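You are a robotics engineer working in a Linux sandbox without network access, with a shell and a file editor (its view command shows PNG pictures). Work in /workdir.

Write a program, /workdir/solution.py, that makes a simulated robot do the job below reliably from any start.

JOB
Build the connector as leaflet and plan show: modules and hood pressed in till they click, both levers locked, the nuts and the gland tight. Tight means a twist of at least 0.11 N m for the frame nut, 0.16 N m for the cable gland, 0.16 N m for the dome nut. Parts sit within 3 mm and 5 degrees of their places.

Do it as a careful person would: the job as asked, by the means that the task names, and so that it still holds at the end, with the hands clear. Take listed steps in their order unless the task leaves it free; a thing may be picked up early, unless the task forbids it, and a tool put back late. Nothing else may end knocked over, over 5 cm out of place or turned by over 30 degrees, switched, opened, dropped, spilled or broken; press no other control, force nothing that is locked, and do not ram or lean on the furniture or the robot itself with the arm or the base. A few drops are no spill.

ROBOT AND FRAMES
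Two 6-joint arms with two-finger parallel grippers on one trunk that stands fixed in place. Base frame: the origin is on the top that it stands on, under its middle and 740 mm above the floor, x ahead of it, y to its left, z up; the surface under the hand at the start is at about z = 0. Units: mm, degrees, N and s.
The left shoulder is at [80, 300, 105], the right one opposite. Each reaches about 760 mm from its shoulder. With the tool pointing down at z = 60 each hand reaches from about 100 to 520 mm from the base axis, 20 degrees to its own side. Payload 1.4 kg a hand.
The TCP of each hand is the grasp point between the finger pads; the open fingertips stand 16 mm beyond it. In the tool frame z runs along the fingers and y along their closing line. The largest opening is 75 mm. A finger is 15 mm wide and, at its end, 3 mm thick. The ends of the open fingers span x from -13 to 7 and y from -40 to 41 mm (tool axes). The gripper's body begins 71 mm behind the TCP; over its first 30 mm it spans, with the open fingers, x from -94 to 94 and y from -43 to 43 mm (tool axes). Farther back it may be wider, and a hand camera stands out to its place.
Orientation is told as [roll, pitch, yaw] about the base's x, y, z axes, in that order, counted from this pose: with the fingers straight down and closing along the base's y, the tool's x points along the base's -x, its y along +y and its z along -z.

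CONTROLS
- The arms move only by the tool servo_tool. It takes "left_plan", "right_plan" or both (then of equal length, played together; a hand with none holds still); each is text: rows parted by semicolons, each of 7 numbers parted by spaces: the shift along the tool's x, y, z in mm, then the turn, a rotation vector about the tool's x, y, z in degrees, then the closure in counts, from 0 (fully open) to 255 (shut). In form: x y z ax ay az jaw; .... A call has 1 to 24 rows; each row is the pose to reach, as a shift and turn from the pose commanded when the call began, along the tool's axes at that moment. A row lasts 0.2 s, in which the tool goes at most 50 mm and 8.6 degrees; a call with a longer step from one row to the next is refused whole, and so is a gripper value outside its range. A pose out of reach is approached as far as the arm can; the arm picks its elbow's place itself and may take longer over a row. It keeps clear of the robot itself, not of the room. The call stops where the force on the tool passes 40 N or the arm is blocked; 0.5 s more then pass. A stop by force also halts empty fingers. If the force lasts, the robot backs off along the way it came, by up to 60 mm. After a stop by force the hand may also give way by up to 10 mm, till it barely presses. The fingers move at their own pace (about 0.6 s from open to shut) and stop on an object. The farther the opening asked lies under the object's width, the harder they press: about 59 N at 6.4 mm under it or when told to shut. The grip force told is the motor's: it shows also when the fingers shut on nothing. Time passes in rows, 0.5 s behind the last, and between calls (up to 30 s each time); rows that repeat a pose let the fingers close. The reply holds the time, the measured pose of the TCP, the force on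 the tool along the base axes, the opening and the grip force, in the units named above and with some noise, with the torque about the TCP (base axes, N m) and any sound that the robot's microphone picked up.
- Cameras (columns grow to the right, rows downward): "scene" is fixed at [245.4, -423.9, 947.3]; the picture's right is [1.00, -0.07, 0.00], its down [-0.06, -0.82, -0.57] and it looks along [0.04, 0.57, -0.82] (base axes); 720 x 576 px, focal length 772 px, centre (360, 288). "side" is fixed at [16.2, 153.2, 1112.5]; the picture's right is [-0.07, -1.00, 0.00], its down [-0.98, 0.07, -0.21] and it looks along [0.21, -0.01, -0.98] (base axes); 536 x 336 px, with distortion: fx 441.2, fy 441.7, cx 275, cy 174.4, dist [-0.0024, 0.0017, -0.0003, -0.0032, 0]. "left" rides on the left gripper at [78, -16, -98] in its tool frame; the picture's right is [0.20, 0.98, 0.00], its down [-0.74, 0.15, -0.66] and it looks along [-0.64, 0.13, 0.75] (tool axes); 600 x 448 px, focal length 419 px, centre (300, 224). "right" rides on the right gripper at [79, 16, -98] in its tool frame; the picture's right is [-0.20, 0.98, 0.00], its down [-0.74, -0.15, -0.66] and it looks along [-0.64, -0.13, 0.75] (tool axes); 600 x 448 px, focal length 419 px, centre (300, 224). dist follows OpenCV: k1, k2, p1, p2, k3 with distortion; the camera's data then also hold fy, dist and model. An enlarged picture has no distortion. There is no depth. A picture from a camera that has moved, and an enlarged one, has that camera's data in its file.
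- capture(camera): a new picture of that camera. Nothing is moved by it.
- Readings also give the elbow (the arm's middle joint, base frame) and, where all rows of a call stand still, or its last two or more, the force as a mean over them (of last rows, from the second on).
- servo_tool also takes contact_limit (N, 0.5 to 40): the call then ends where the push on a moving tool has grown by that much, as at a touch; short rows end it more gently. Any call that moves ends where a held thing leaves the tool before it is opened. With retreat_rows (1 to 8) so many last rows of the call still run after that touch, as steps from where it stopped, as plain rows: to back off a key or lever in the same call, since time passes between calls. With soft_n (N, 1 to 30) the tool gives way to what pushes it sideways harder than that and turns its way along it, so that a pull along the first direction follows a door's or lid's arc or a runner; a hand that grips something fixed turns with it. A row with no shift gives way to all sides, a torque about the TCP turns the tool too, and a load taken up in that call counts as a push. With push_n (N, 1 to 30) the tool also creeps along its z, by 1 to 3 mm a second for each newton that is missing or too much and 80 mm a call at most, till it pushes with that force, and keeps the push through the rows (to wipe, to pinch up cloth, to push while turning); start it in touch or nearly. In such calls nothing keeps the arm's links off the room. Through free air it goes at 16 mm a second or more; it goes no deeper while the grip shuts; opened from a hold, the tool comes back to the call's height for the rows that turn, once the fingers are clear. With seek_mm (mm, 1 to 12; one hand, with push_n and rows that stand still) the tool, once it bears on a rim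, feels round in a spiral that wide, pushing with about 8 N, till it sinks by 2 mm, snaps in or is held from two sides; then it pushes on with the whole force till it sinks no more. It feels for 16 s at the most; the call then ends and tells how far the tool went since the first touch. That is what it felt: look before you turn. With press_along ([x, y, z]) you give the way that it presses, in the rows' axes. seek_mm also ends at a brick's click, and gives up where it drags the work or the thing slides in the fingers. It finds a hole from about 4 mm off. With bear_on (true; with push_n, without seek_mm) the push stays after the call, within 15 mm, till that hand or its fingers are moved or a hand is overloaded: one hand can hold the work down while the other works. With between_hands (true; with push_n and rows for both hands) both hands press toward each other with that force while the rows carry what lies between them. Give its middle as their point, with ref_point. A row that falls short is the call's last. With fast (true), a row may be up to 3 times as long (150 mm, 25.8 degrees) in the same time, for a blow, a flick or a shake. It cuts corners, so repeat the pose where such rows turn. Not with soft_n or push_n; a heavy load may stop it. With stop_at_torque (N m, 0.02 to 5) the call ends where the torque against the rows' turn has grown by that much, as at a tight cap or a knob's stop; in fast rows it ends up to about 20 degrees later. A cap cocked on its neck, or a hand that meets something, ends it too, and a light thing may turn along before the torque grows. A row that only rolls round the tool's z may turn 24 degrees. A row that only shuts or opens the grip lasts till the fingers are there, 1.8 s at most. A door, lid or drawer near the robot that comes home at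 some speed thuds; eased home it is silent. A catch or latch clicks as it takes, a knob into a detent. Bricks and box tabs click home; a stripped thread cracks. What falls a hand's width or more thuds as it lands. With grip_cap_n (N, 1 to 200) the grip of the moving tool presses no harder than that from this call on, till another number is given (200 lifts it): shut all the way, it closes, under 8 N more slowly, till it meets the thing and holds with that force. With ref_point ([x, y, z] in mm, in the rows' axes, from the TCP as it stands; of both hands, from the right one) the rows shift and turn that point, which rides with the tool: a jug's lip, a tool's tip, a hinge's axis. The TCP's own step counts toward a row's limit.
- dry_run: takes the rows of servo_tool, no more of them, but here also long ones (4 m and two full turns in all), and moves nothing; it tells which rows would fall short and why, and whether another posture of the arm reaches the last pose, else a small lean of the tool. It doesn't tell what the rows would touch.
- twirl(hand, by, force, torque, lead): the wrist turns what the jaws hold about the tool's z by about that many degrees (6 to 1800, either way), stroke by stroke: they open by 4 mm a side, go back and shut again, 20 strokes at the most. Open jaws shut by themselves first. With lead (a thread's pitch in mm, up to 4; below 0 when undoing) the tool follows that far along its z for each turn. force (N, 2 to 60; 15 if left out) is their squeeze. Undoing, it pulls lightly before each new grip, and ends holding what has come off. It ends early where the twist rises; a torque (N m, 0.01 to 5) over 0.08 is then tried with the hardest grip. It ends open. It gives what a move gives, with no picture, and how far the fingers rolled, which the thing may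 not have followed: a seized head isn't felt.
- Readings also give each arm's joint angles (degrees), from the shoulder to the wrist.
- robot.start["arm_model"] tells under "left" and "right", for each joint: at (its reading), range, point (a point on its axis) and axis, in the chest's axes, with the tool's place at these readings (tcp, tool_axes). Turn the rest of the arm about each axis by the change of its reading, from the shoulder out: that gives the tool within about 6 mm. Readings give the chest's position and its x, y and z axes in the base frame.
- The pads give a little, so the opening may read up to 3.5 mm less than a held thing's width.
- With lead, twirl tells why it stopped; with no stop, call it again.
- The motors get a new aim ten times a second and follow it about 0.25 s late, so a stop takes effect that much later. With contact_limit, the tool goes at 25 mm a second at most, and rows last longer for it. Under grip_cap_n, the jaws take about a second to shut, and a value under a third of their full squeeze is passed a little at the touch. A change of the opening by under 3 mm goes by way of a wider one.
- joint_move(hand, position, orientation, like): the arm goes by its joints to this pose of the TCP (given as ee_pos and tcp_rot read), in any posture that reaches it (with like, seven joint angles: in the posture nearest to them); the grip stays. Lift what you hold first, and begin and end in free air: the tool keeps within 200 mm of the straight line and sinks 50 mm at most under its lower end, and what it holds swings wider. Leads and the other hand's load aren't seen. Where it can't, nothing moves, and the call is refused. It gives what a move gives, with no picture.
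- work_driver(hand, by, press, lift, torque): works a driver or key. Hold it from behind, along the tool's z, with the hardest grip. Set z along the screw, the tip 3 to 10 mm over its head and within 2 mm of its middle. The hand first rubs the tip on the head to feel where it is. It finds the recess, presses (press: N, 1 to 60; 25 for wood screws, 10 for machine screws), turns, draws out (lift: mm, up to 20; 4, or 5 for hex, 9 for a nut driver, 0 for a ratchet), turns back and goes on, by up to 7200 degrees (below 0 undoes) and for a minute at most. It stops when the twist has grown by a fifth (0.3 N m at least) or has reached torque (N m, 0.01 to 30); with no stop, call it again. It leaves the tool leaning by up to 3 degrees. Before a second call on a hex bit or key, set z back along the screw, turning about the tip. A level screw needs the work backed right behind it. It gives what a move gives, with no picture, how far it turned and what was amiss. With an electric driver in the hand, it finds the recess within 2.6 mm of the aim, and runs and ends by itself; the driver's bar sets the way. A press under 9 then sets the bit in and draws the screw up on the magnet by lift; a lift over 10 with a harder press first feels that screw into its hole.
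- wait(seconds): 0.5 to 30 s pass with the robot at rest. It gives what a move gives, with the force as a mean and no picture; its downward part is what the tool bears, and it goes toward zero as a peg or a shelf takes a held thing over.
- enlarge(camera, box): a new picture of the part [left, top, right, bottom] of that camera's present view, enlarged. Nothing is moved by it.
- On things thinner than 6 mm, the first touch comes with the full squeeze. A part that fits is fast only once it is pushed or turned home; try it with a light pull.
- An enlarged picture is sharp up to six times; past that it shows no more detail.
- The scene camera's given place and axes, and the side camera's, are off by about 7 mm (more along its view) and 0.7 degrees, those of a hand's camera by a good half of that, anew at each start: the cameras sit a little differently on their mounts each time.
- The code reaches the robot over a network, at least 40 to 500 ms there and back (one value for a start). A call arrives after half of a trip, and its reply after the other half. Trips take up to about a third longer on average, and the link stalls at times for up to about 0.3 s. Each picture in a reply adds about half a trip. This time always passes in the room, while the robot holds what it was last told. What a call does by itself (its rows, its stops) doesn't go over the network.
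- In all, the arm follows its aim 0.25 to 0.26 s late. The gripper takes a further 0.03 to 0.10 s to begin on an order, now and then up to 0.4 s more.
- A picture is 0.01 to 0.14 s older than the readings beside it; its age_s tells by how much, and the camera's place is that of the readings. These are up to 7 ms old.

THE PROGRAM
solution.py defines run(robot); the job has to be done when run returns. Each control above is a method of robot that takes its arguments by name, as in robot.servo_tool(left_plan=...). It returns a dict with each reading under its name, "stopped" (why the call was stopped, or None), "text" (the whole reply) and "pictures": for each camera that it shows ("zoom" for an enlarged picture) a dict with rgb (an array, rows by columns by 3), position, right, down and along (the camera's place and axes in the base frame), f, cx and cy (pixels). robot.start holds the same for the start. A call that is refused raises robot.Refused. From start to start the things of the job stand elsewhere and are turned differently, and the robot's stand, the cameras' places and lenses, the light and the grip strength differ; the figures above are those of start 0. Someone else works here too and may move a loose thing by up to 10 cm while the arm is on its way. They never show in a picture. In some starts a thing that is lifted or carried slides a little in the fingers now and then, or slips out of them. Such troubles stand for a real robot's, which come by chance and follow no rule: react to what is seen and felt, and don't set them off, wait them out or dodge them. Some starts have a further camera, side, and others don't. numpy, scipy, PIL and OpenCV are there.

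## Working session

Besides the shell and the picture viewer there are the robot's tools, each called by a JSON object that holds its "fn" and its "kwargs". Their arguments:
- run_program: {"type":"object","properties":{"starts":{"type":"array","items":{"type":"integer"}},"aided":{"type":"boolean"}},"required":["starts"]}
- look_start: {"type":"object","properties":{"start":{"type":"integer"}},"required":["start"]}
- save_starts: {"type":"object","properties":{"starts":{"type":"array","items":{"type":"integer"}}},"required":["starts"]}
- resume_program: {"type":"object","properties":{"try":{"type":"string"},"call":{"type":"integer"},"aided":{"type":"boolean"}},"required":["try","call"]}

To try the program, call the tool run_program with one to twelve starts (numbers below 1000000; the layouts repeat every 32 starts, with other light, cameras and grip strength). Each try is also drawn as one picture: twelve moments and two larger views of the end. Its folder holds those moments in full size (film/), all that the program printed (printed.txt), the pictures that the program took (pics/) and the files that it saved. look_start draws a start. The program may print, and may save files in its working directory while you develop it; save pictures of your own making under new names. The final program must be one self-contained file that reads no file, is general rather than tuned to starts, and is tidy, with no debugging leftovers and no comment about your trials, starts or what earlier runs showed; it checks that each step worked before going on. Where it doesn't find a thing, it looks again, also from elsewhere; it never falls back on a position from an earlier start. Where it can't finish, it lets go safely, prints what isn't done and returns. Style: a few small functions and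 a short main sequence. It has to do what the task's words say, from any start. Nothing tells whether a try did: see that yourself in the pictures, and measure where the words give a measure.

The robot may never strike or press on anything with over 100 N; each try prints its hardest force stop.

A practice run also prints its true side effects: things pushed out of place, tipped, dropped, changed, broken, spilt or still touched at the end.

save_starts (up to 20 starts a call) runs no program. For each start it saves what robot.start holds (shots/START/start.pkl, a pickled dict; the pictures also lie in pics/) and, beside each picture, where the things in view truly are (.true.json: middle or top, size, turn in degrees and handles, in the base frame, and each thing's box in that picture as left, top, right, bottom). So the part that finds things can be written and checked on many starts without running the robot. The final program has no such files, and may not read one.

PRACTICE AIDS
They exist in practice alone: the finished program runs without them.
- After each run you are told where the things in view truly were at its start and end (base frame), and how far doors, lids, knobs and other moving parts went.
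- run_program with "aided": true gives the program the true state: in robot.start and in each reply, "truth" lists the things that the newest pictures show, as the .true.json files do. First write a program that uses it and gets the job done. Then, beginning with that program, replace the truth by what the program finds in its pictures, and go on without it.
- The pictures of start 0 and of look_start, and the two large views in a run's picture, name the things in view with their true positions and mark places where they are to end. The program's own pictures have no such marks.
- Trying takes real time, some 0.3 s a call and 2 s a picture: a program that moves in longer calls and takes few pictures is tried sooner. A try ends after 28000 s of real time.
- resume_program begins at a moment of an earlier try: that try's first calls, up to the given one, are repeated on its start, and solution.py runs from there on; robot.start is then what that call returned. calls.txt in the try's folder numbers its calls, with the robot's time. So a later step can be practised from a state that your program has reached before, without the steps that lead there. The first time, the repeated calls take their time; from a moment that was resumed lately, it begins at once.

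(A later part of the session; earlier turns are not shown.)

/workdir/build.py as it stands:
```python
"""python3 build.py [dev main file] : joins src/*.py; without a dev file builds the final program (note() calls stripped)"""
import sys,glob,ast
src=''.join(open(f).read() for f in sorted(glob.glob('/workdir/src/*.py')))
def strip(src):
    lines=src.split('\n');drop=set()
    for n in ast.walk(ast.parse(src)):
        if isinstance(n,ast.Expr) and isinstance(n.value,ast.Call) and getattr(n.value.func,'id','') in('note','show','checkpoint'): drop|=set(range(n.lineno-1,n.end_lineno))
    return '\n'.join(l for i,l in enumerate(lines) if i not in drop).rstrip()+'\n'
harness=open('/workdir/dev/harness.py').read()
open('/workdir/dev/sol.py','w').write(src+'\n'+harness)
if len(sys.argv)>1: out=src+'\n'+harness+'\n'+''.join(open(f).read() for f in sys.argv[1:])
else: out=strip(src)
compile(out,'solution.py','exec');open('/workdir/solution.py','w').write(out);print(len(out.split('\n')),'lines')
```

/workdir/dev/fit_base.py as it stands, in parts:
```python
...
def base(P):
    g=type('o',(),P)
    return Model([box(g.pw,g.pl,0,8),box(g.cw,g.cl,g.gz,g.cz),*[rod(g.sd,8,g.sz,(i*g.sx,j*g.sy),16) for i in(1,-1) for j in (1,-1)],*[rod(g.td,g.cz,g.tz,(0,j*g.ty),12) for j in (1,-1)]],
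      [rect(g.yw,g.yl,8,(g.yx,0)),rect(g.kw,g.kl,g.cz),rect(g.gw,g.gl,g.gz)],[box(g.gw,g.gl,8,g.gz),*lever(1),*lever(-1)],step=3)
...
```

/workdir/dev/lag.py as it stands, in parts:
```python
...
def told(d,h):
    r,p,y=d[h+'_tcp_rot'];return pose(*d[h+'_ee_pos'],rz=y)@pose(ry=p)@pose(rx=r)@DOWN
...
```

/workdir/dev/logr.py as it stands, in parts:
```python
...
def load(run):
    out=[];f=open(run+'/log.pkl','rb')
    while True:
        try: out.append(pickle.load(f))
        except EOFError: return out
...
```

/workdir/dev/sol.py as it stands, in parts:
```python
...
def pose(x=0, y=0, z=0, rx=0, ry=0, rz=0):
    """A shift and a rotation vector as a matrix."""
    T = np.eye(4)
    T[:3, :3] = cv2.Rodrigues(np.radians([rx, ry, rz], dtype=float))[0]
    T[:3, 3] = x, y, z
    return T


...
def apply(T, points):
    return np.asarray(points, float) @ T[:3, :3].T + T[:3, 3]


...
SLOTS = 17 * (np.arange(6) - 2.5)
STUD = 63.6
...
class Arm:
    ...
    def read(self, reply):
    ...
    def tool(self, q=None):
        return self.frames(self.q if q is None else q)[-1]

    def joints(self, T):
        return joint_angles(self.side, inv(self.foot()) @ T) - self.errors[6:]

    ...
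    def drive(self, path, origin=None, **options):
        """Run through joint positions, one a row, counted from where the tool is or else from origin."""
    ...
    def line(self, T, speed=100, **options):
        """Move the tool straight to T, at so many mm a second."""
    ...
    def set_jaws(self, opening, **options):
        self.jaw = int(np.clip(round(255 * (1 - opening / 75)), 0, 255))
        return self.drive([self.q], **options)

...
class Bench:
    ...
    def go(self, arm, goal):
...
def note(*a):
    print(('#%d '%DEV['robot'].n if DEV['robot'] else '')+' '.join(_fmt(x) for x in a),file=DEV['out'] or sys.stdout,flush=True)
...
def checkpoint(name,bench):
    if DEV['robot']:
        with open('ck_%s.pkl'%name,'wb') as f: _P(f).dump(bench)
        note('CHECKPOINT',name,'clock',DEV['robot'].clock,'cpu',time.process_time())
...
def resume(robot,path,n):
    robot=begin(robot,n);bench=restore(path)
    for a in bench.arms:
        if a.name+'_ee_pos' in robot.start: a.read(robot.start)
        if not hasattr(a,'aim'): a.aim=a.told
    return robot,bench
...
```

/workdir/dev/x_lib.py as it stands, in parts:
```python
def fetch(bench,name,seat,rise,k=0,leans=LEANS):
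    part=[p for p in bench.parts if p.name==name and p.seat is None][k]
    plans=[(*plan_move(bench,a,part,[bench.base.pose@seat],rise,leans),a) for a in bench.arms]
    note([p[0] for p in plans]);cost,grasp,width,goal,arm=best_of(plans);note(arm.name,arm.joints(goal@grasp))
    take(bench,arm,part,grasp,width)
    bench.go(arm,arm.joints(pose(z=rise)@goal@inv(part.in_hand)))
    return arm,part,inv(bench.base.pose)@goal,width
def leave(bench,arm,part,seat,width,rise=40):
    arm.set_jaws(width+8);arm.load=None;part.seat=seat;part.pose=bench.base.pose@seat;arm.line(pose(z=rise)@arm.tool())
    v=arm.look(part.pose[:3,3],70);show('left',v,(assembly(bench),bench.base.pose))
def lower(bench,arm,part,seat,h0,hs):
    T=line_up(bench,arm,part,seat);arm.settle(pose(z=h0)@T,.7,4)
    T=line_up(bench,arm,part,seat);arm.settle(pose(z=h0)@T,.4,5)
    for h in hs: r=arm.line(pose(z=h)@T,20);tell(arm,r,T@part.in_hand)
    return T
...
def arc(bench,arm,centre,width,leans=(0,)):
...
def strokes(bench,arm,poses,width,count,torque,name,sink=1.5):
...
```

View /workdir/runs/021_start2/s0255_work.jpg

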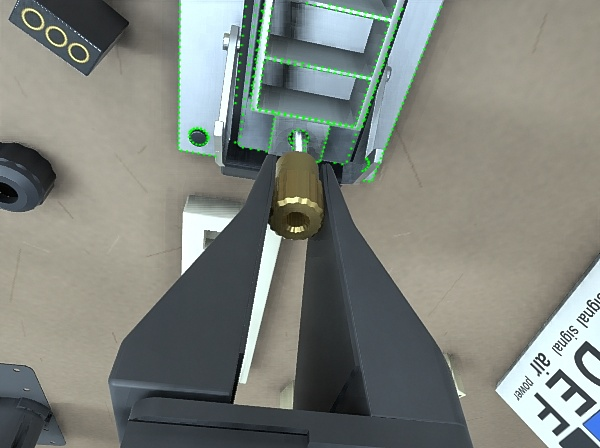

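```bash
cd /workdir && python3 - <<'E'
import sys;sys.path.insert(0,'dev')
import logr
for run,a,b in(('021',246,266),('017',100,119),('021',308,322)):
  for n,name,kw,d,t in logr.load(f'runs/{run}_start2'):
    if a<=n<=b and 'truth' in d: print(n,name,d.get('left_ee_pos'),[(t['centre'],t['tilt']) for t in d['truth'] if ('nut' in t['name'] or 'power' in t['name']) and t['centre'][2]>30])
E
```

```text
246 servo_tool [261.3, 376.0, 17.6] [([283.0, 254.0, 83.0], 0)]
247 servo_tool [261.7, 375.7, 17.6] [([283.0, 254.0, 83.0], 0)]
248 servo_tool [261.5, 375.2, 61.5] [([283.0, 254.0, 83.0], 0), ([262.0, 372.0, 57.0], 0)]
249 servo_tool [282.9, 120.6, 119.6] [([283.0, 254.0, 83.0], 0), ([282.0, 126.0, 114.0], 1)]
250 capture None [([283.0, 254.0, 83.0], 0), ([282.0, 126.0, 114.0], 1)]
251 servo_tool [283.4, 122.7, 105.5] [([283.0, 254.0, 83.0], 0), ([282.0, 127.0, 100.0], 1)]
252 servo_tool [283.6, 123.5, 105.6] [([283.0, 254.0, 83.0], 0), ([282.0, 128.0, 100.0], 1)]
253 servo_tool [282.7, 123.0, 106.0] [([283.0, 254.0, 83.0], 0), ([281.0, 128.0, 100.0], 1)]
254 servo_tool [283.2, 122.1, 108.0] [([283.0, 254.0, 83.0], 0), ([282.0, 127.0, 102.0], 1)]
255 capture None [([283.0, 254.0, 83.0], 0), ([281.0, 127.0, 102.0], 1)]
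256 servo_tool [283.2, 123.5, 107.7] [([283.0, 254.0, 83.0], 0), ([282.0, 128.0, 102.0], 1)]
257 servo_tool [283.8, 123.9, 107.0] [([283.0, 254.0, 83.0], 0), ([282.0, 128.0, 101.0], 1)]
258 servo_tool [283.5, 122.8, 106.8] [([283.0, 254.0, 83.0], 0), ([283.0, 128.0, 101.0], 1)]
259 servo_tool [284.3, 123.3, 106.3] [([283.0, 254.0, 83.0], 0), ([283.0, 128.0, 101.0], 1)]
260 servo_tool [284.2, 123.6, 105.8] [([283.0, 254.0, 83.0], 0), ([283.0, 128.0, 100.0], 1)]
261 servo_tool [283.7, 123.7, 103.2] [([283.0, 254.0, 83.0], 0), ([283.0, 129.0, 98.0], 1)]
262 servo_tool [283.4, 123.2, 100.7] [([283.0, 254.0, 83.0], 0), ([283.0, 129.0, 95.0], 1)]
263 servo_tool [284.0, 123.5, 100.4] [([283.0, 254.0, 83.0], 0), ([283.0, 129.0, 95.0], 1)]
264 servo_tool [283.6, 124.1, 101.0] [([283.0, 254.0, 83.0], 0), ([278.0, 144.0, 84.0], 108)]
265 servo_tool [283.1, 124.2, 122.7] [([283.0, 254.0, 83.0], 0), ([278.0, 144.0, 84.0], 108)]
266 capture None [([283.0, 254.0, 83.0], 0), ([278.0, 144.0, 84.0], 108)]
100 servo_tool [151.0, 197.6, 18.2] []
101 servo_tool [151.1, 197.2, 18.9] []
102 servo_tool [151.8, 196.4, 19.1] []
103 servo_tool [150.5, 198.3, 63.1] [([149.0, 202.0, 57.0], 1)]
104 servo_tool [282.8, 248.0, 119.3] [([281.0, 251.0, 113.0], 0)]
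105 capture None [([281.0, 251.0, 113.0], 0)]
106 servo_tool [286.4, 251.5, 106.5] [([284.0, 254.0, 101.0], 0)]
107 capture None [([284.0, 255.0, 100.0], 0)]
108 servo_tool [284.2, 252.0, 104.7] [([282.0, 256.0, 99.0], 0)]
109 servo_tool [284.2, 252.4, 106.5] [([282.0, 256.0, 100.0], 0)]
110 servo_tool [284.9, 251.4, 106.7] [([283.0, 256.0, 101.0], 0)]
111 servo_tool [284.3, 252.1, 106.5] [([282.0, 256.0, 101.0], 0)]
112 servo_tool [284.6, 251.6, 106.0] [([282.0, 255.0, 100.0], 1)]
113 servo_tool [284.2, 251.6, 102.2] [([282.0, 255.0, 96.0], 1)]
114 servo_tool [284.3, 251.7, 100.8] [([282.0, 256.0, 95.0], 1)]
115 servo_tool [284.2, 251.3, 100.7] [([282.0, 256.0, 95.0], 0)]
116 servo_tool [284.3, 251.3, 100.6] [([282.0, 256.0, 95.0], 0)]
117 servo_tool [284.7, 251.8, 100.3] [([282.0, 255.0, 95.0], 1)]
118 capture None [([283.0, 254.0, 93.0], 1)]
119 servo_tool [285.2, 250.8, 96.0] [([283.0, 254.0, 90.0], 1)]
308 servo_tool [187.3, 124.8, 28.2] [([283.0, 254.0, 83.0], 0), ([274.0, 101.0, 66.0], 49)]
309 servo_tool [187.1, 124.9, 28.1] [([283.0, 254.0, 83.0], 0), ([274.0, 101.0, 66.0], 49)]
310 servo_tool [187.2, 125.1, 70.6] [([283.0, 254.0, 83.0], 0), ([274.0, 101.0, 66.0], 49), ([188.0, 132.0, 60.0], 0)]
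311 servo_tool [282.8, 142.0, 125.7] [([283.0, 254.0, 83.0], 0), ([274.0, 101.0, 66.0], 49), ([281.0, 146.0, 117.0], 0)]
312 capture None [([283.0, 254.0, 83.0], 0), ([274.0, 101.0, 66.0], 49), ([281.0, 146.0, 117.0], 0)]
313 servo_tool [282.5, 144.5, 108.3] [([283.0, 254.0, 83.0], 0), ([274.0, 101.0, 66.0], 49), ([280.0, 149.0, 99.0], 1)]
314 servo_tool [282.7, 144.3, 109.0] [([283.0, 254.0, 83.0], 0), ([274.0, 101.0, 66.0], 49), ([281.0, 149.0, 100.0], 1)]
315 servo_tool [283.7, 144.4, 111.1] [([283.0, 254.0, 83.0], 0), ([274.0, 101.0, 66.0], 49), ([282.0, 149.0, 102.0], 2)]
316 servo_tool [283.1, 145.0, 109.8] [([283.0, 254.0, 83.0], 0), ([274.0, 101.0, 66.0], 49), ([281.0, 149.0, 100.0], 2)]
317 capture None [([283.0, 254.0, 83.0], 0), ([274.0, 101.0, 66.0], 49), ([281.0, 149.0, 100.0], 2)]
318 servo_tool [281.8, 144.6, 109.6] [([283.0, 254.0, 83.0], 0), ([274.0, 101.0, 66.0], 49), ([280.0, 149.0, 100.0], 1)]
319 servo_tool [282.5, 142.4, 109.2] [([283.0, 254.0, 83.0], 0), ([274.0, 101.0, 66.0], 49), ([281.0, 148.0, 100.0], 1)]
320 servo_tool [282.8, 142.7, 109.2] [([283.0, 254.0, 83.0], 0), ([274.0, 101.0, 66.0], 49), ([281.0, 148.0, 100.0], 1)]
321 servo_tool [282.6, 143.8, 109.8] [([283.0, 254.0, 83.0], 0), ([274.0, 101.0, 66.0], 49), ([282.0, 149.0, 101.0], 2)]
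322 servo_tool [283.4, 143.1, 109.1] [([283.0, 254.0, 83.0], 0), ([274.0, 101.0, 66.0], 49), ([282.0, 149.0, 100.0], 2)]
```

```bash
cd /workdir && cat >> dev/x_lib.py <<'E'
def tr(r,*names): return [(t['centre'],t.get('yaw'),t.get('tilt'),t.get('now')) for t in r.get('truth',[]) if any(n in t['name'] for n in names) and t['centre'][2]>30]
def extras(r): return {k:(v[:200] if isinstance(v,str) else v) for k,v in r.items() if not any(k.startswith(x) for x in('left_','right_','chest','text','pictures','truth','left joints','right joints','stopped in')) and v is not None}
def say(tag,arm,r,*names): note(tag,arm.told[:3,3],'F',arm.force,'w',arm.opening,tr(r,*names),extras(r))
E
cat > dev/m_x.py <<'E'
def run(robot):
    robot,bench=resume(robot,'/workdir/runs/017_start2/ck_nut.pkl',260)
    try:
        arm,part,seat,width=bench.tmp;arm.jaw=255;arm.aim=arm.told
        r=arm.drive([arm.q]*3,push_n=6,seek_mm=4);say('seek',arm,r,'nut');print(r['text'])
        r=arm.drive([arm.q]*3);say('still',arm,r,'nut')
        r=arm.set_jaws(25);say('open',arm,r,'nut')
    except Exception: traceback.print_exc(file=sys.stdout)
E
python3 build.py dev/x_lib.py dev/m_x.py
```

```text
986 lines
```

{"fn": "resume_program", "kwargs": {"try": "021_start2", "call": 260, "aided": true}}

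```text
start 2: the program ran to its end; ended at 505 s after 3 calls; force stops 0; side effects: none; picture: runs/022_start2/film.png
truly, at the start (base frame, mm): module frame middle [154.0, 510.0, 11.0], turned -153.0 degrees; sealing bung middle [360.0, -59.0, 20.0], turned 168.0 degrees; frame nut middle [150.0, 201.0, 13.0], turned -148.0 degrees; frame nut middle [262.0, 372.0, 13.0], turned -77.0 degrees; power module middle [189.0, 132.0, 18.0], turned 57.0 degrees; air module middle [346.0, 340.0, 18.0], turned 125.0 degrees; signal module middle [466.0, -124.0, 18.0], turned -35.0 degrees; signal module middle [343.0, -200.0, 18.0], turned -15.0 degrees; air module middle [371.0, -112.0, 18.0], turned -104.0 degrees; power module middle [381.0, 228.0, 18.0], turned -90.0 degrees; connector hood middle [363.0, 460.0, 33.0], turned -97.0 degrees; cable gland middle [428.0, 298.0, 16.0], turned 140.0 degrees; dome nut middle [139.0, 35.0, 11.0], turned -68.0 degrees; left locking lever middle [283.0, 279.0, 41.0], turned to 35.0 degrees (shut 0.0, open 35.0); leaflet middle [582.0, 404.0, 133.0], turned -95.0 degrees; right locking lever middle [283.0, 101.0, 41.0], turned to 35.0 degrees (shut 0.0, open 35.0)
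truly, at the end (base frame, mm): module frame middle [283.0, 190.0, 67.0], turned 90.0 degrees; sealing bung middle [360.0, -59.0, 20.0], turned 168.0 degrees; frame nut middle [283.0, 254.0, 83.0], turned 106.0 degrees; frame nut middle [283.0, 127.0, 88.0], turned 165.0 degrees; power module middle [189.0, 132.0, 18.0], turned 57.0 degrees; air module middle [346.0, 340.0, 18.0], turned 125.0 degrees; signal module middle [466.0, -124.0, 18.0], turned -35.0 degrees; signal module middle [343.0, -200.0, 18.0], turned -15.0 degrees; air module middle [371.0, -112.0, 18.0], turned -104.0 degrees; power module middle [381.0, 228.0, 18.0], turned -90.0 degrees; connector hood middle [363.0, 460.0, 33.0], turned -97.0 degrees; cable gland middle [428.0, 298.0, 16.0], turned 140.0 degrees; dome nut middle [139.0, 35.0, 11.0], turned -68.0 degrees; right locking lever middle [283.0, 101.0, 41.0], turned to 35.0 degrees (shut 0.0, open 35.0); left locking lever middle [283.0, 279.0, 41.0], turned to 35.0 degrees (shut 0.0, open 35.0); module holder middle [263.0, -65.0, 9.0], turned -90.0 degrees
truly, parts that move: left locking lever turns from 0 (shut) to 35 (open) degrees: 35 at the start, 35 to 35 on the way, 35 at the end; right locking lever turns from 0 (shut) to 35 (open) degrees: 35 at the start, 35 to 35 on the way, 35 at the end
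clock: 502.0
left_ee_pos: [283.8, 120.3, 91.8]
left_tcp_rot: [2.2, 0.2, -91.9]
left_contact_force: [-0.5, 0.2, 9.2]
left_mean force: [-0.64, -0.33, 7.76]
left_ft_torque: [-0.07, 0.07, 0.02]
left_grip_width: 14.5
left_grasp_force: 59.2
left_joint angles: [46.0, 8.6, 0.0, 103.0, 67.0, 91.6, -45.9]
left_elbow: [100.7, 257.7, 366.8]
right_ee_pos: [410.0, -300.5, 502.3]
right_tcp_rot: [-0.1, -84.9, 0.3]
right_contact_force: [0.9, 0.7, 0.8]
right_mean force: [0.12, 0.27, 0.26]
right_ft_torque: [-0.02, 0.01, -0.05]
right_grip_width: 0.0
right_grasp_force: 45.5
right_joint angles: [-0.3, -11.8, 0.0, 61.6, 45.3, 89.5, -0.1]
right_elbow: [27.4, -298.4, 363.2]
left joints allow a turn about the tool's z of: [70.0, -170.0]
the left tool went since the first touch: [0.0, 0.0, -1.6]
chest position: [0.0, 0.2, 105.1]
chest axes: [[1.0, 0.0, 0.0001], [0.0, 1.0, 0.0], [-0.0001, 0.0, 1.0]]
```

```bash
cd /workdir && cut -c1-600 runs/022_start2/dbg.txt
```

```text
#261 seek [283.8 120.3 91.8] F [-0.50 0.20 9.20] w 14.50 [([283.0, 254.0, 83.0], 106.0, 0, None), ([283.0, 126.0, 88.0], 165.0, 0, None)] {'clock': 502.0, 'the left tool went since the first touch': [0.0, 0.0, -1.6]}
#262 still [283.8 120.3 91.8] F [-0.60 1.20 9.00] w 14.50 [([283.0, 254.0, 83.0], 106.0, 0, None), ([283.0, 126.0, 88.0], 165.0, 0, None)] {'clock': 503.2}
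#263 open [283.8 121.5 92.7] F [0.10 0.60 -0.50] w 24.60 [([283.0, 254.0, 83.0], 106.0, 0, None), ([283.0, 127.0, 88.0], 165.0, 0, None)] {'clock': 505.1}
```

```bash
cd /workdir && cat > dev/m_x.py <<'E'
def run(robot):
    robot,bench=resume(robot,'/workdir/runs/017_start2/ck_nut.pkl',263)
    try:
        arm,part,seat,width=bench.tmp;arm.load=None;arm.jaw=170;arm.aim=arm.told
        part.seat=pose(0,STUD,70);part.pose=bench.base.pose@part.seat
        part=[p for p in bench.parts if p.name=='frame nut' and p.seat is None][0]
        c=apply(arm.tool(),(0,0,8));part.seat=pose(0,-STUD,70);part.pose=bench.base.pose@part.seat;note(c,part.pose[:3,3])
        arm.line(pose(z=30)@arm.tool())
        poses=arc(bench,arm,np.r_[c[:2],c[2]+2],15.5);bench.go(arm,arm.joints(pose(z=30)@poses[0]));arm.line(poses[0])
        n=0
        for r in strokes(bench,arm,poses,15.5,22,.2,'nut'):
            n+=1
            if n==3: break
        leave(bench,arm,part,part.seat,15.5);checkpoint('nuts',bench)
        arm,part,seat,width=fetch(bench,'power module',pose(0,SLOTS[0],66,rz=90),30,leans=(0,))
        T=lower(bench,arm,part,seat,17,())
        bench.tmp=(arm,part,seat,width,T);checkpoint('mod',bench)
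        for h in (14,12,10,8,6,4,2,0):
            r=arm.line(pose(z=h)@T,20);say(h,arm,r,'power')
    except Exception: traceback.print_exc(file=sys.stdout)
E
python3 build.py dev/x_lib.py dev/m_x.py
```

```text
998 lines
```

{"fn": "resume_program", "kwargs": {"try": "022_start2", "call": 263, "aided": true}}

```text
start 2: the program ran to its end; ended at 534 s after 18 calls; force stops 1, the hardest at 40 N; side effects: conn lever right is still touched; conn frame is still touched; conn nut is still touched; picture: runs/023_start2/film.png
truly, at the start (base frame, mm): module frame middle [154.0, 510.0, 11.0], turned -153.0 degrees; sealing bung middle [360.0, -59.0, 20.0], turned 168.0 degrees; frame nut middle [150.0, 201.0, 13.0], turned -148.0 degrees; frame nut middle [262.0, 372.0, 13.0], turned -77.0 degrees; power module middle [189.0, 132.0, 18.0], turned 57.0 degrees; air module middle [346.0, 340.0, 18.0], turned 125.0 degrees; signal module middle [466.0, -124.0, 18.0], turned -35.0 degrees; signal module middle [343.0, -200.0, 18.0], turned -15.0 degrees; air module middle [371.0, -112.0, 18.0], turned -104.0 degrees; power module middle [381.0, 228.0, 18.0], turned -90.0 degrees; connector hood middle [363.0, 460.0, 33.0], turned -97.0 degrees; cable gland middle [428.0, 298.0, 16.0], turned 140.0 degrees; dome nut middle [139.0, 35.0, 11.0], turned -68.0 degrees; left locking lever middle [283.0, 279.0, 41.0], turned to 35.0 degrees (shut 0.0, open 35.0); leaflet middle [582.0, 404.0, 133.0], turned -95.0 degrees; right locking lever middle [283.0, 101.0, 41.0], turned to 35.0 degrees (shut 0.0, open 35.0)
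truly, at the end (base frame, mm): module frame middle [283.0, 190.0, 69.0], turned 89.0 degrees; sealing bung middle [360.0, -59.0, 20.0], turned 168.0 degrees; frame nut middle [283.0, 254.0, 83.0], turned 108.0 degrees; frame nut middle [283.0, 126.0, 88.0], turned 75.0 degrees; power module middle [189.0, 132.0, 18.0], turned 57.0 degrees; air module middle [346.0, 340.0, 18.0], turned 125.0 degrees; signal module middle [466.0, -124.0, 18.0], turned -35.0 degrees; signal module middle [343.0, -200.0, 18.0], turned -15.0 degrees; air module middle [371.0, -112.0, 18.0], turned -104.0 degrees; power module middle [381.0, 228.0, 18.0], turned -90.0 degrees; connector hood middle [363.0, 460.0, 33.0], turned -97.0 degrees; cable gland middle [428.0, 298.0, 16.0], turned 140.0 degrees; dome nut middle [139.0, 35.0, 11.0], turned -68.0 degrees; right locking lever middle [283.0, 104.0, 57.0], turned to 12.8 degrees (shut 0.0, open 35.0); left locking lever middle [283.0, 279.0, 41.0], turned to 35.0 degrees (shut 0.0, open 35.0); module holder middle [263.0, -65.0, 9.0], turned -90.0 degrees
truly, parts that move: left locking lever turns from 0 (shut) to 35 (open) degrees: 35 at the start, 35 to 35 on the way, 35 at the end; right locking lever turns from 0 (shut) to 35 (open) degrees: 35 at the start, 12.8 to 35 on the way, 12.8 at the end
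Traceback (most recent call last):
  File "solution.py", line 988, in run
    for r in strokes(bench,arm,poses,15.5,22,.2,'nut'):
             ~~~~~~~^^^^^^^^^^^^^^^^^^^^^^^^^^^^^^^^^^
  File "solution.py", line 964, in strokes
    r=arm.drive([arm.joints(pose(z=-sink*min(1,j/3))@T) for j,T in enumerate(poses)][1:],stop_at_torque=torque)
  File "solution.py", line 432, in drive
    reply = self.read(self.robot.servo_tool(**{self.name + '_plan': rows}, **options))
                      ~~~~~~~~~~~~~~~~~~~~~^^^^^^^^^^^^^^^^^^^^^^^^^^^^^^^^^^^^^^^^^^
  File "/workdir/dev/logr.py", line 14, in call
    r=getattr(s.r,name)(**kw);s.put(name,kw,r);return r
Refused: row 1 steps farther than a row can; nothing moved
```

```bash
cd /workdir && grep -v truth runs/023_start2/dbg.txt | cut -c1-200 | tail -34
```

```text
#263 [284.8 131.8 83.4] [284.1 131.0 70.0]
#264 arc (16.0, 0, 0, 150)
#272 grip 14.40 [0.80 -0.37 0.84 0.30 0.28 -0.02] [-0.02 0.05 0.00]
#273 stroke 0 149.75 F [0.70 -2.70 7.90] T [-0.02 0.21 0.08] {'clock': 523.6, 'stops so far': '1, the hardest at 40 N'}
#280 grip 1.80 [12.6 -7.38 -5.55 1.57 1.74 5.98] [1.83 -2.60 0.08]
```

```bash
cd /workdir && python3 - <<'E'
import sys;sys.path.insert(0,'dev')
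import logr
for n,name,kw,d,t in logr.load('runs/023_start2'):
    if name=='servo_tool': print(n,len(kw['left_plan'].split(';')),d['left_ee_pos'],d['left_tcp_rot'],d['left_grip_width'],d['left_contact_force'],(d['stopped'] or '')[:60],[(t['centre'],t.get('now')) for t in d['truth'] if ('nut' in t['name'] or 'right lock' in t['name'] or 'module frame' in t['name']) and t['centre'][2]>30 and t['centre'][1]<200])
E
```

```text
264 2 [286.8, 114.8, 106.1] [1.4, -0.8, -91.8] 24.4 [0.8, -0.9, 0.1]  [([283.0, 190.0, 67.0], None), ([283.0, 126.0, 88.0], None), ([283.0, 101.0, 41.0], 35.0)]
265 17 [285.2, 117.7, 117.4] [-1.3, -1.7, -2.8] 24.4 [-1.2, 0.9, 1.7]  [([283.0, 190.0, 67.0], None), ([283.0, 127.0, 88.0], None), ([283.0, 101.0, 41.0], 35.0)]
266 2 [285.0, 119.0, 116.3] [-2.5, -3.7, -2.7] 24.5 [0.7, -0.1, 16.7]  [([283.0, 190.0, 67.0], None), ([283.0, 127.0, 88.0], None), ([283.0, 101.0, 41.0], 35.0)]
267 1 [285.0, 119.1, 116.3] [-2.5, -3.7, -2.7] 24.5 [0.3, -1.7, 17.0]  [([283.0, 190.0, 67.0], None), ([283.0, 127.0, 88.0], None), ([283.0, 101.0, 41.0], 35.0)]
268 1 [283.8, 119.7, 111.0] [-2.0, -3.1, -3.0] 24.5 [1.0, -0.6, 31.0]  [([283.0, 190.0, 67.0], None), ([283.0, 127.0, 88.0], None), ([283.0, 101.0, 41.0], 35.0)]
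269 1 [280.6, 119.0, 117.5] [-2.8, -2.8, -3.0] 24.6 [0.1, 1.0, 2.3] stopped in row 1 (left hand): the force on the tool passed i [([283.0, 190.0, 67.0], None), ([283.0, 127.0, 88.0], None), ([283.0, 101.0, 41.0], 35.0)]
270 2 [285.1, 123.1, 93.8] [-0.1, -1.8, -3.0] 24.6 [1.3, -1.0, 7.2]  [([283.0, 190.0, 67.0], None), ([283.0, 126.0, 88.0], None), ([283.0, 101.0, 41.0], 35.0)]
271 1 [284.4, 122.4, 94.0] [-0.2, -1.8, -3.1] 24.6 [1.1, -0.8, 5.8]  [([283.0, 190.0, 67.0], None), ([283.0, 126.0, 88.0], None), ([283.0, 101.0, 41.0], 35.0)]
272 1 [283.8, 123.5, 94.1] [0.3, -1.8, -3.1] 14.4 [0.2, -0.6, 4.8]  [([283.0, 190.0, 67.0], None), ([283.0, 126.0, 88.0], None), ([283.0, 101.0, 41.0], 35.0)]
273 20 [283.4, 120.8, 95.3] [1.4, 1.5, -152.8] 14.4 [0.7, -2.7, 7.9]  [([283.0, 190.0, 67.0], None), ([283.0, 126.0, 87.0], None), ([283.0, 101.0, 41.0], 35.0)]
275 1 [285.1, 117.1, 95.9] [2.4, 1.6, -152.8] 24.6 [-0.5, -0.8, 0.8]  [([283.0, 190.0, 67.0], None), ([283.0, 126.0, 87.0], None), ([283.0, 101.0, 41.0], 35.0)]
276 21 [292.8, 120.1, 85.1] [2.7, -5.4, -15.3] 24.1 [-4.5, -4.6, 0.4]  [([283.0, 190.0, 68.0], None), ([283.0, 126.0, 87.0], None), ([283.0, 102.0, 51.0], 21.6)]
277 2 [296.1, 121.4, 86.9] [1.4, -5.6, -0.2] 23.8 [-0.7, -10.4, 0.9]  [([282.0, 190.0, 69.0], None), ([283.0, 126.0, 87.0], None), ([283.0, 103.0, 56.0], 14.1)]
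278 1 [295.7, 121.4, 87.3] [1.0, -5.1, -0.2] 23.8 [-9.8, -7.7, -8.3]  [([282.0, 190.0, 69.0], None), ([283.0, 126.0, 87.0], None), ([283.0, 104.0, 56.0], 14.0)]
279 1 [295.0, 121.4, 88.1] [0.4, -4.5, -0.7] 23.7 [-9.2, -9.1, -8.4]  [([283.0, 190.0, 69.0], None), ([283.0, 126.0, 87.0], None), ([283.0, 103.0, 56.0], 14.1)]
280 1 [295.2, 131.7, 88.4] [1.4, -3.3, 2.9] 1.8 [-4.7, -5.6, -8.9]  [([283.0, 190.0, 69.0], None), ([283.0, 126.0, 88.0], None), ([283.0, 104.0, 57.0], 12.8)]
```

View /workdir/runs/023_start2/film.png

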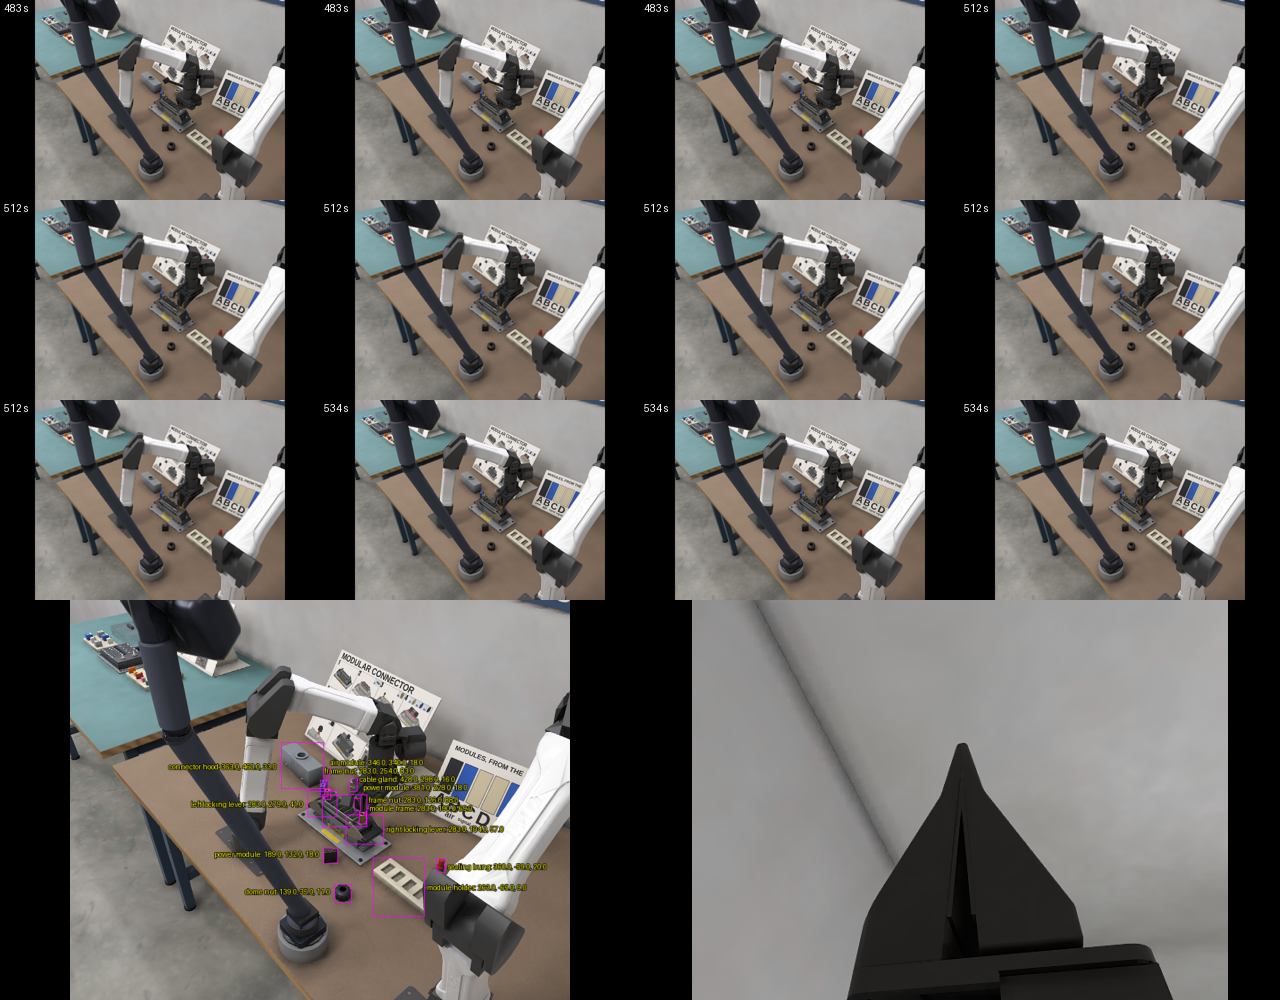

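```bash
cd /workdir && cat > dev/m_x.py <<'E'
def run(robot):
    robot,bench=resume(robot,'/workdir/runs/017_start2/ck_nut.pkl',263)
    try:
        arm,part,seat,width=bench.tmp;arm.load=None;arm.jaw=170;arm.aim=arm.told
        def jm(dz,dx=0):
            p=np.array(robot.last['left_ee_pos'])+(dx,0,dz)
            try: r=arm.read(robot.joint_move(hand='left',position=p.tolist(),orientation=robot.last['left_tcp_rot']));note('want',p);say('jm',arm,r,'nut')
            except robot.Refused as e: note('refused',e)
        say('start',arm,robot.start)
        jm(0);jm(0);jm(30);jm(0);jm(0);jm(30);jm(-10)
        for d in ((0,0,3),(0,0,-3),(3,0,0),(0,0,3)):
            r=arm.line(pose(*d)@arm.tool(),contact_limit=0.5);say(d,arm,r)
        r=arm.drive([arm.q]*6);say('still',arm,r)
        r=arm.read(robot.wait(seconds=1));say('wait',arm,r)
    except Exception: traceback.print_exc(file=sys.stdout)
E
python3 build.py dev/x_lib.py dev/m_x.py
```

```text
993 lines
```

{"fn": "resume_program", "kwargs": {"try": "022_start2", "call": 263, "aided": false}}

```text
start 2: the program ran to its end; ended at 518 s after 13 calls; force stops 0; side effects: none; picture: runs/024_start2/film.png
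truly, at the start (base frame, mm): module frame middle [154.0, 510.0, 11.0], turned -153.0 degrees; sealing bung middle [360.0, -59.0, 20.0], turned 168.0 degrees; frame nut middle [150.0, 201.0, 13.0], turned -148.0 degrees; frame nut middle [262.0, 372.0, 13.0], turned -77.0 degrees; power module middle [189.0, 132.0, 18.0], turned 57.0 degrees; air module middle [346.0, 340.0, 18.0], turned 125.0 degrees; signal module middle [466.0, -124.0, 18.0], turned -35.0 degrees; signal module middle [343.0, -200.0, 18.0], turned -15.0 degrees; air module middle [371.0, -112.0, 18.0], turned -104.0 degrees; power module middle [381.0, 228.0, 18.0], turned -90.0 degrees; connector hood middle [363.0, 460.0, 33.0], turned -97.0 degrees; cable gland middle [428.0, 298.0, 16.0], turned 140.0 degrees; dome nut middle [139.0, 35.0, 11.0], turned -68.0 degrees; left locking lever middle [283.0, 279.0, 41.0], turned to 35.0 degrees (shut 0.0, open 35.0); leaflet middle [582.0, 404.0, 133.0], turned -95.0 degrees; right locking lever middle [283.0, 101.0, 41.0], turned to 35.0 degrees (shut 0.0, open 35.0)
truly, at the end (base frame, mm): module frame middle [283.0, 190.0, 67.0], turned 90.0 degrees; sealing bung middle [360.0, -59.0, 20.0], turned 168.0 degrees; frame nut middle [283.0, 254.0, 83.0], turned 106.0 degrees; frame nut middle [283.0, 126.0, 88.0], turned 165.0 degrees; power module middle [189.0, 132.0, 18.0], turned 57.0 degrees; air module middle [346.0, 340.0, 18.0], turned 125.0 degrees; signal module middle [466.0, -124.0, 18.0], turned -35.0 degrees; signal module middle [343.0, -200.0, 18.0], turned -15.0 degrees; air module middle [371.0, -112.0, 18.0], turned -104.0 degrees; power module middle [381.0, 228.0, 18.0], turned -90.0 degrees; connector hood middle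 [363.0, 460.0, 33.0], turned -97.0 degrees; cable gland middle [428.0, 298.0, 16.0], turned 140.0 degrees; dome nut middle [139.0, 35.0, 11.0], turned -68.0 degrees; right locking lever middle [283.0, 101.0, 41.0], turned to 35.0 degrees (shut 0.0, open 35.0); left locking lever middle [283.0, 279.0, 41.0], turned to 35.0 degrees (shut 0.0, open 35.0); module holder middle [263.0, -65.0, 9.0], turned -90.0 degrees
truly, parts that move: left locking lever turns from 0 (shut) to 35 (open) degrees: 35 at the start, 35 to 35 on the way, 35 at the end; right locking lever turns from 0 (shut) to 35 (open) degrees: 35 at the start, 35 to 35 on the way, 35 at the end
```

```bash
cd /workdir && cut -c1-400 runs/024_start2/dbg.txt; cat dev/lag.py
```

```text
#263 start [283.5 121.1 92.4] F [-0.50 0.10 0.50] w 24.40 [] {'clock': 504.9, 'arm_model': {'left': {'at': [0.38, 25.77, 0.0, 75.34, 80.12, 89.79, 0.33], 'range': [[-148.0, 173.0], [-88.0, 118.0], [0.0, 0.0], [2.0, 175.0], [-88.0, 88.0], [2.0, 178.0], [-118.0, 118.0]], 'point': [[60.0, 300.0, -40.9], [80.0, 299.8, 0.0], [80.0, 299.8, 0.0], [194.8, 299.1, 237.8], [446.7, 297.4, 249.5], [484.6, 297.
#264 want [283.5 121.1 92.4]
#264 jm [283.6 121.4 92.4] F [0.10 0.00 -0.40] w 24.40 [] {'clock': 505.8}
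#265 want [283.6 121.4 92.4]
#265 jm [283.6 121.4 92.4] F [0.60 -0.80 0.80] w 24.40 [] {'clock': 506.6}
#266 want [283.6 121.4 122.4]
#266 jm [283.7 121.5 120.1] F [-0.40 1.10 -2.70] w 24.40 [] {'clock': 507.5}
#267 want [283.7 121.5 120.1]
#267 jm [284.0 121.3 119.9] F [-0.40 0.00 -0.60] w 24.40 [] {'clock': 508.3}
#268 want [284.0 121.3 119.9]
#268 jm [284.0 121.3 119.9] F [0.40 -0.50 -0.70] w 24.40 [] {'clock': 509.1}
#269 want [284.0 121.3 149.9]
#269 jm [284.0 121.7 150.0] F [-0.50 0.00 -1.20] w 24.40 [] {'clock': 510.0}
#270 want [284.0 121.7 140.0]
#270 jm [283.8 121.4 140.8] F [-0.20 2.10 -0.80] w 24.40 [] {'clock': 510.9}
#271 (0, 0, 3) [284.0 121.8 140.9] F [0.10 -0.30 -0.40] w 24.40 [] {'stopped': "stopped in row 1 (left hand): the force on the tool changed by as much as was asked; the commanded pose now lies on the row's line, as far along as the tool got", 'clock': 511.7}
#272 (0, 0, -3) [284.0 122.1 140.2] F [-1.70 1.60 0.00] w 24.40 [] {'stopped': "stopped in row 1 (left hand): the force on the tool changed by as much as was asked; the commanded pose now lies on the row's line, as far along as the tool got", 'clock': 512.7}
#273 (3, 0, 0) [284.5 121.6 140.6] F [0.30 -0.30 0.00] w 24.40 [] {'stopped': "stopped in row 1 (left hand): the force on the tool changed by as much as was asked; the commanded pose now lies on the row's line, as far along as the tool got", 'clock': 513.7}
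#274 (0, 0, 3) [284.4 121.6 141.4] F [0.30 -1.00 0.00] w 24.40 [] {'stopped': "stopped in row 1 (left hand): the force on the tool changed by as much as was asked; the commanded pose now lies on the row's line, as far along as the tool got", 'clock': 514.7}
#275 still [284.4 121.6 141.4] F [0.40 -0.50 0.00] w 24.40 [] {'clock': 516.6}
#276 wait [284.4 121.6 141.4] F [0.40 -0.70 0.20] w 24.40 [] {'clock': 518.2}
import sys;sys.path.insert(0,'/workdir/dev')
from sol import *
import logr
def told(d,h):
    r,p,y=d[h+'_tcp_rot'];return pose(*d[h+'_ee_pos'],rz=y)@pose(ry=p)@pose(rx=r)@DOWN
def lag(runs,h):
    L=[l for i,r in enumerate(runs) for l in logr.load('runs/'+r)[(i>0):]];s=1 if h=='left' else -1;T0=told(L[0][3],h)
    rows=[];meas=[]
    for n,name,kw,d,t in L[1:]:
        if name=='servo_tool' and h+'_plan' in kw:
            if d['stopped']: print('stop',n);break
            rr=[np.array(x.split(),float)[:6] for x in kw[h+'_plan'].split(';')];rows.append(rr);meas.append(joint_angles(s,told(d,h)))
    def sim(x):
        C=T0@pose(*x[:6]);q=joint_angles(s,T0);out=[];sg=[]
        for rr,m in zip(rows,meas):
            for r in rr:
                qc=joint_angles(s,C@pose(*r));q=np.clip(q,qc-x[12:18]-abs(x[6:12]),qc-x[12:18]+abs(x[6:12]))
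            C=C@pose(*rr[-1]);out.append(m-q);sg.append(qc-m);q=m
        return np.array(out),np.array(sg)
    f=least_squares(lambda x:np.nan_to_num(sim(x)[0]).ravel(),np.r_[np.zeros(6),[.3]*6,np.zeros(6)],loss='soft_l1',f_scale=.1)
    o,sg=sim(f.x);print(runs,h,'start off',f.x[:6],'\n band',abs(f.x[6:12]),'bias',f.x[12:],'resid',o.std(0));return o,sg,np.array(meas)
if __name__=='__main__':
    o,sg,m=lag(['012_start5','014_start5'],'left');print(np.c_[m.round(),sg,o][3:])
    lag(['012_start5'],'right');lag(['008_start5'],'left');lag(['007_start2'],'left');lag(['010_start0'],'left');lag(['009_start2'],'left')
```

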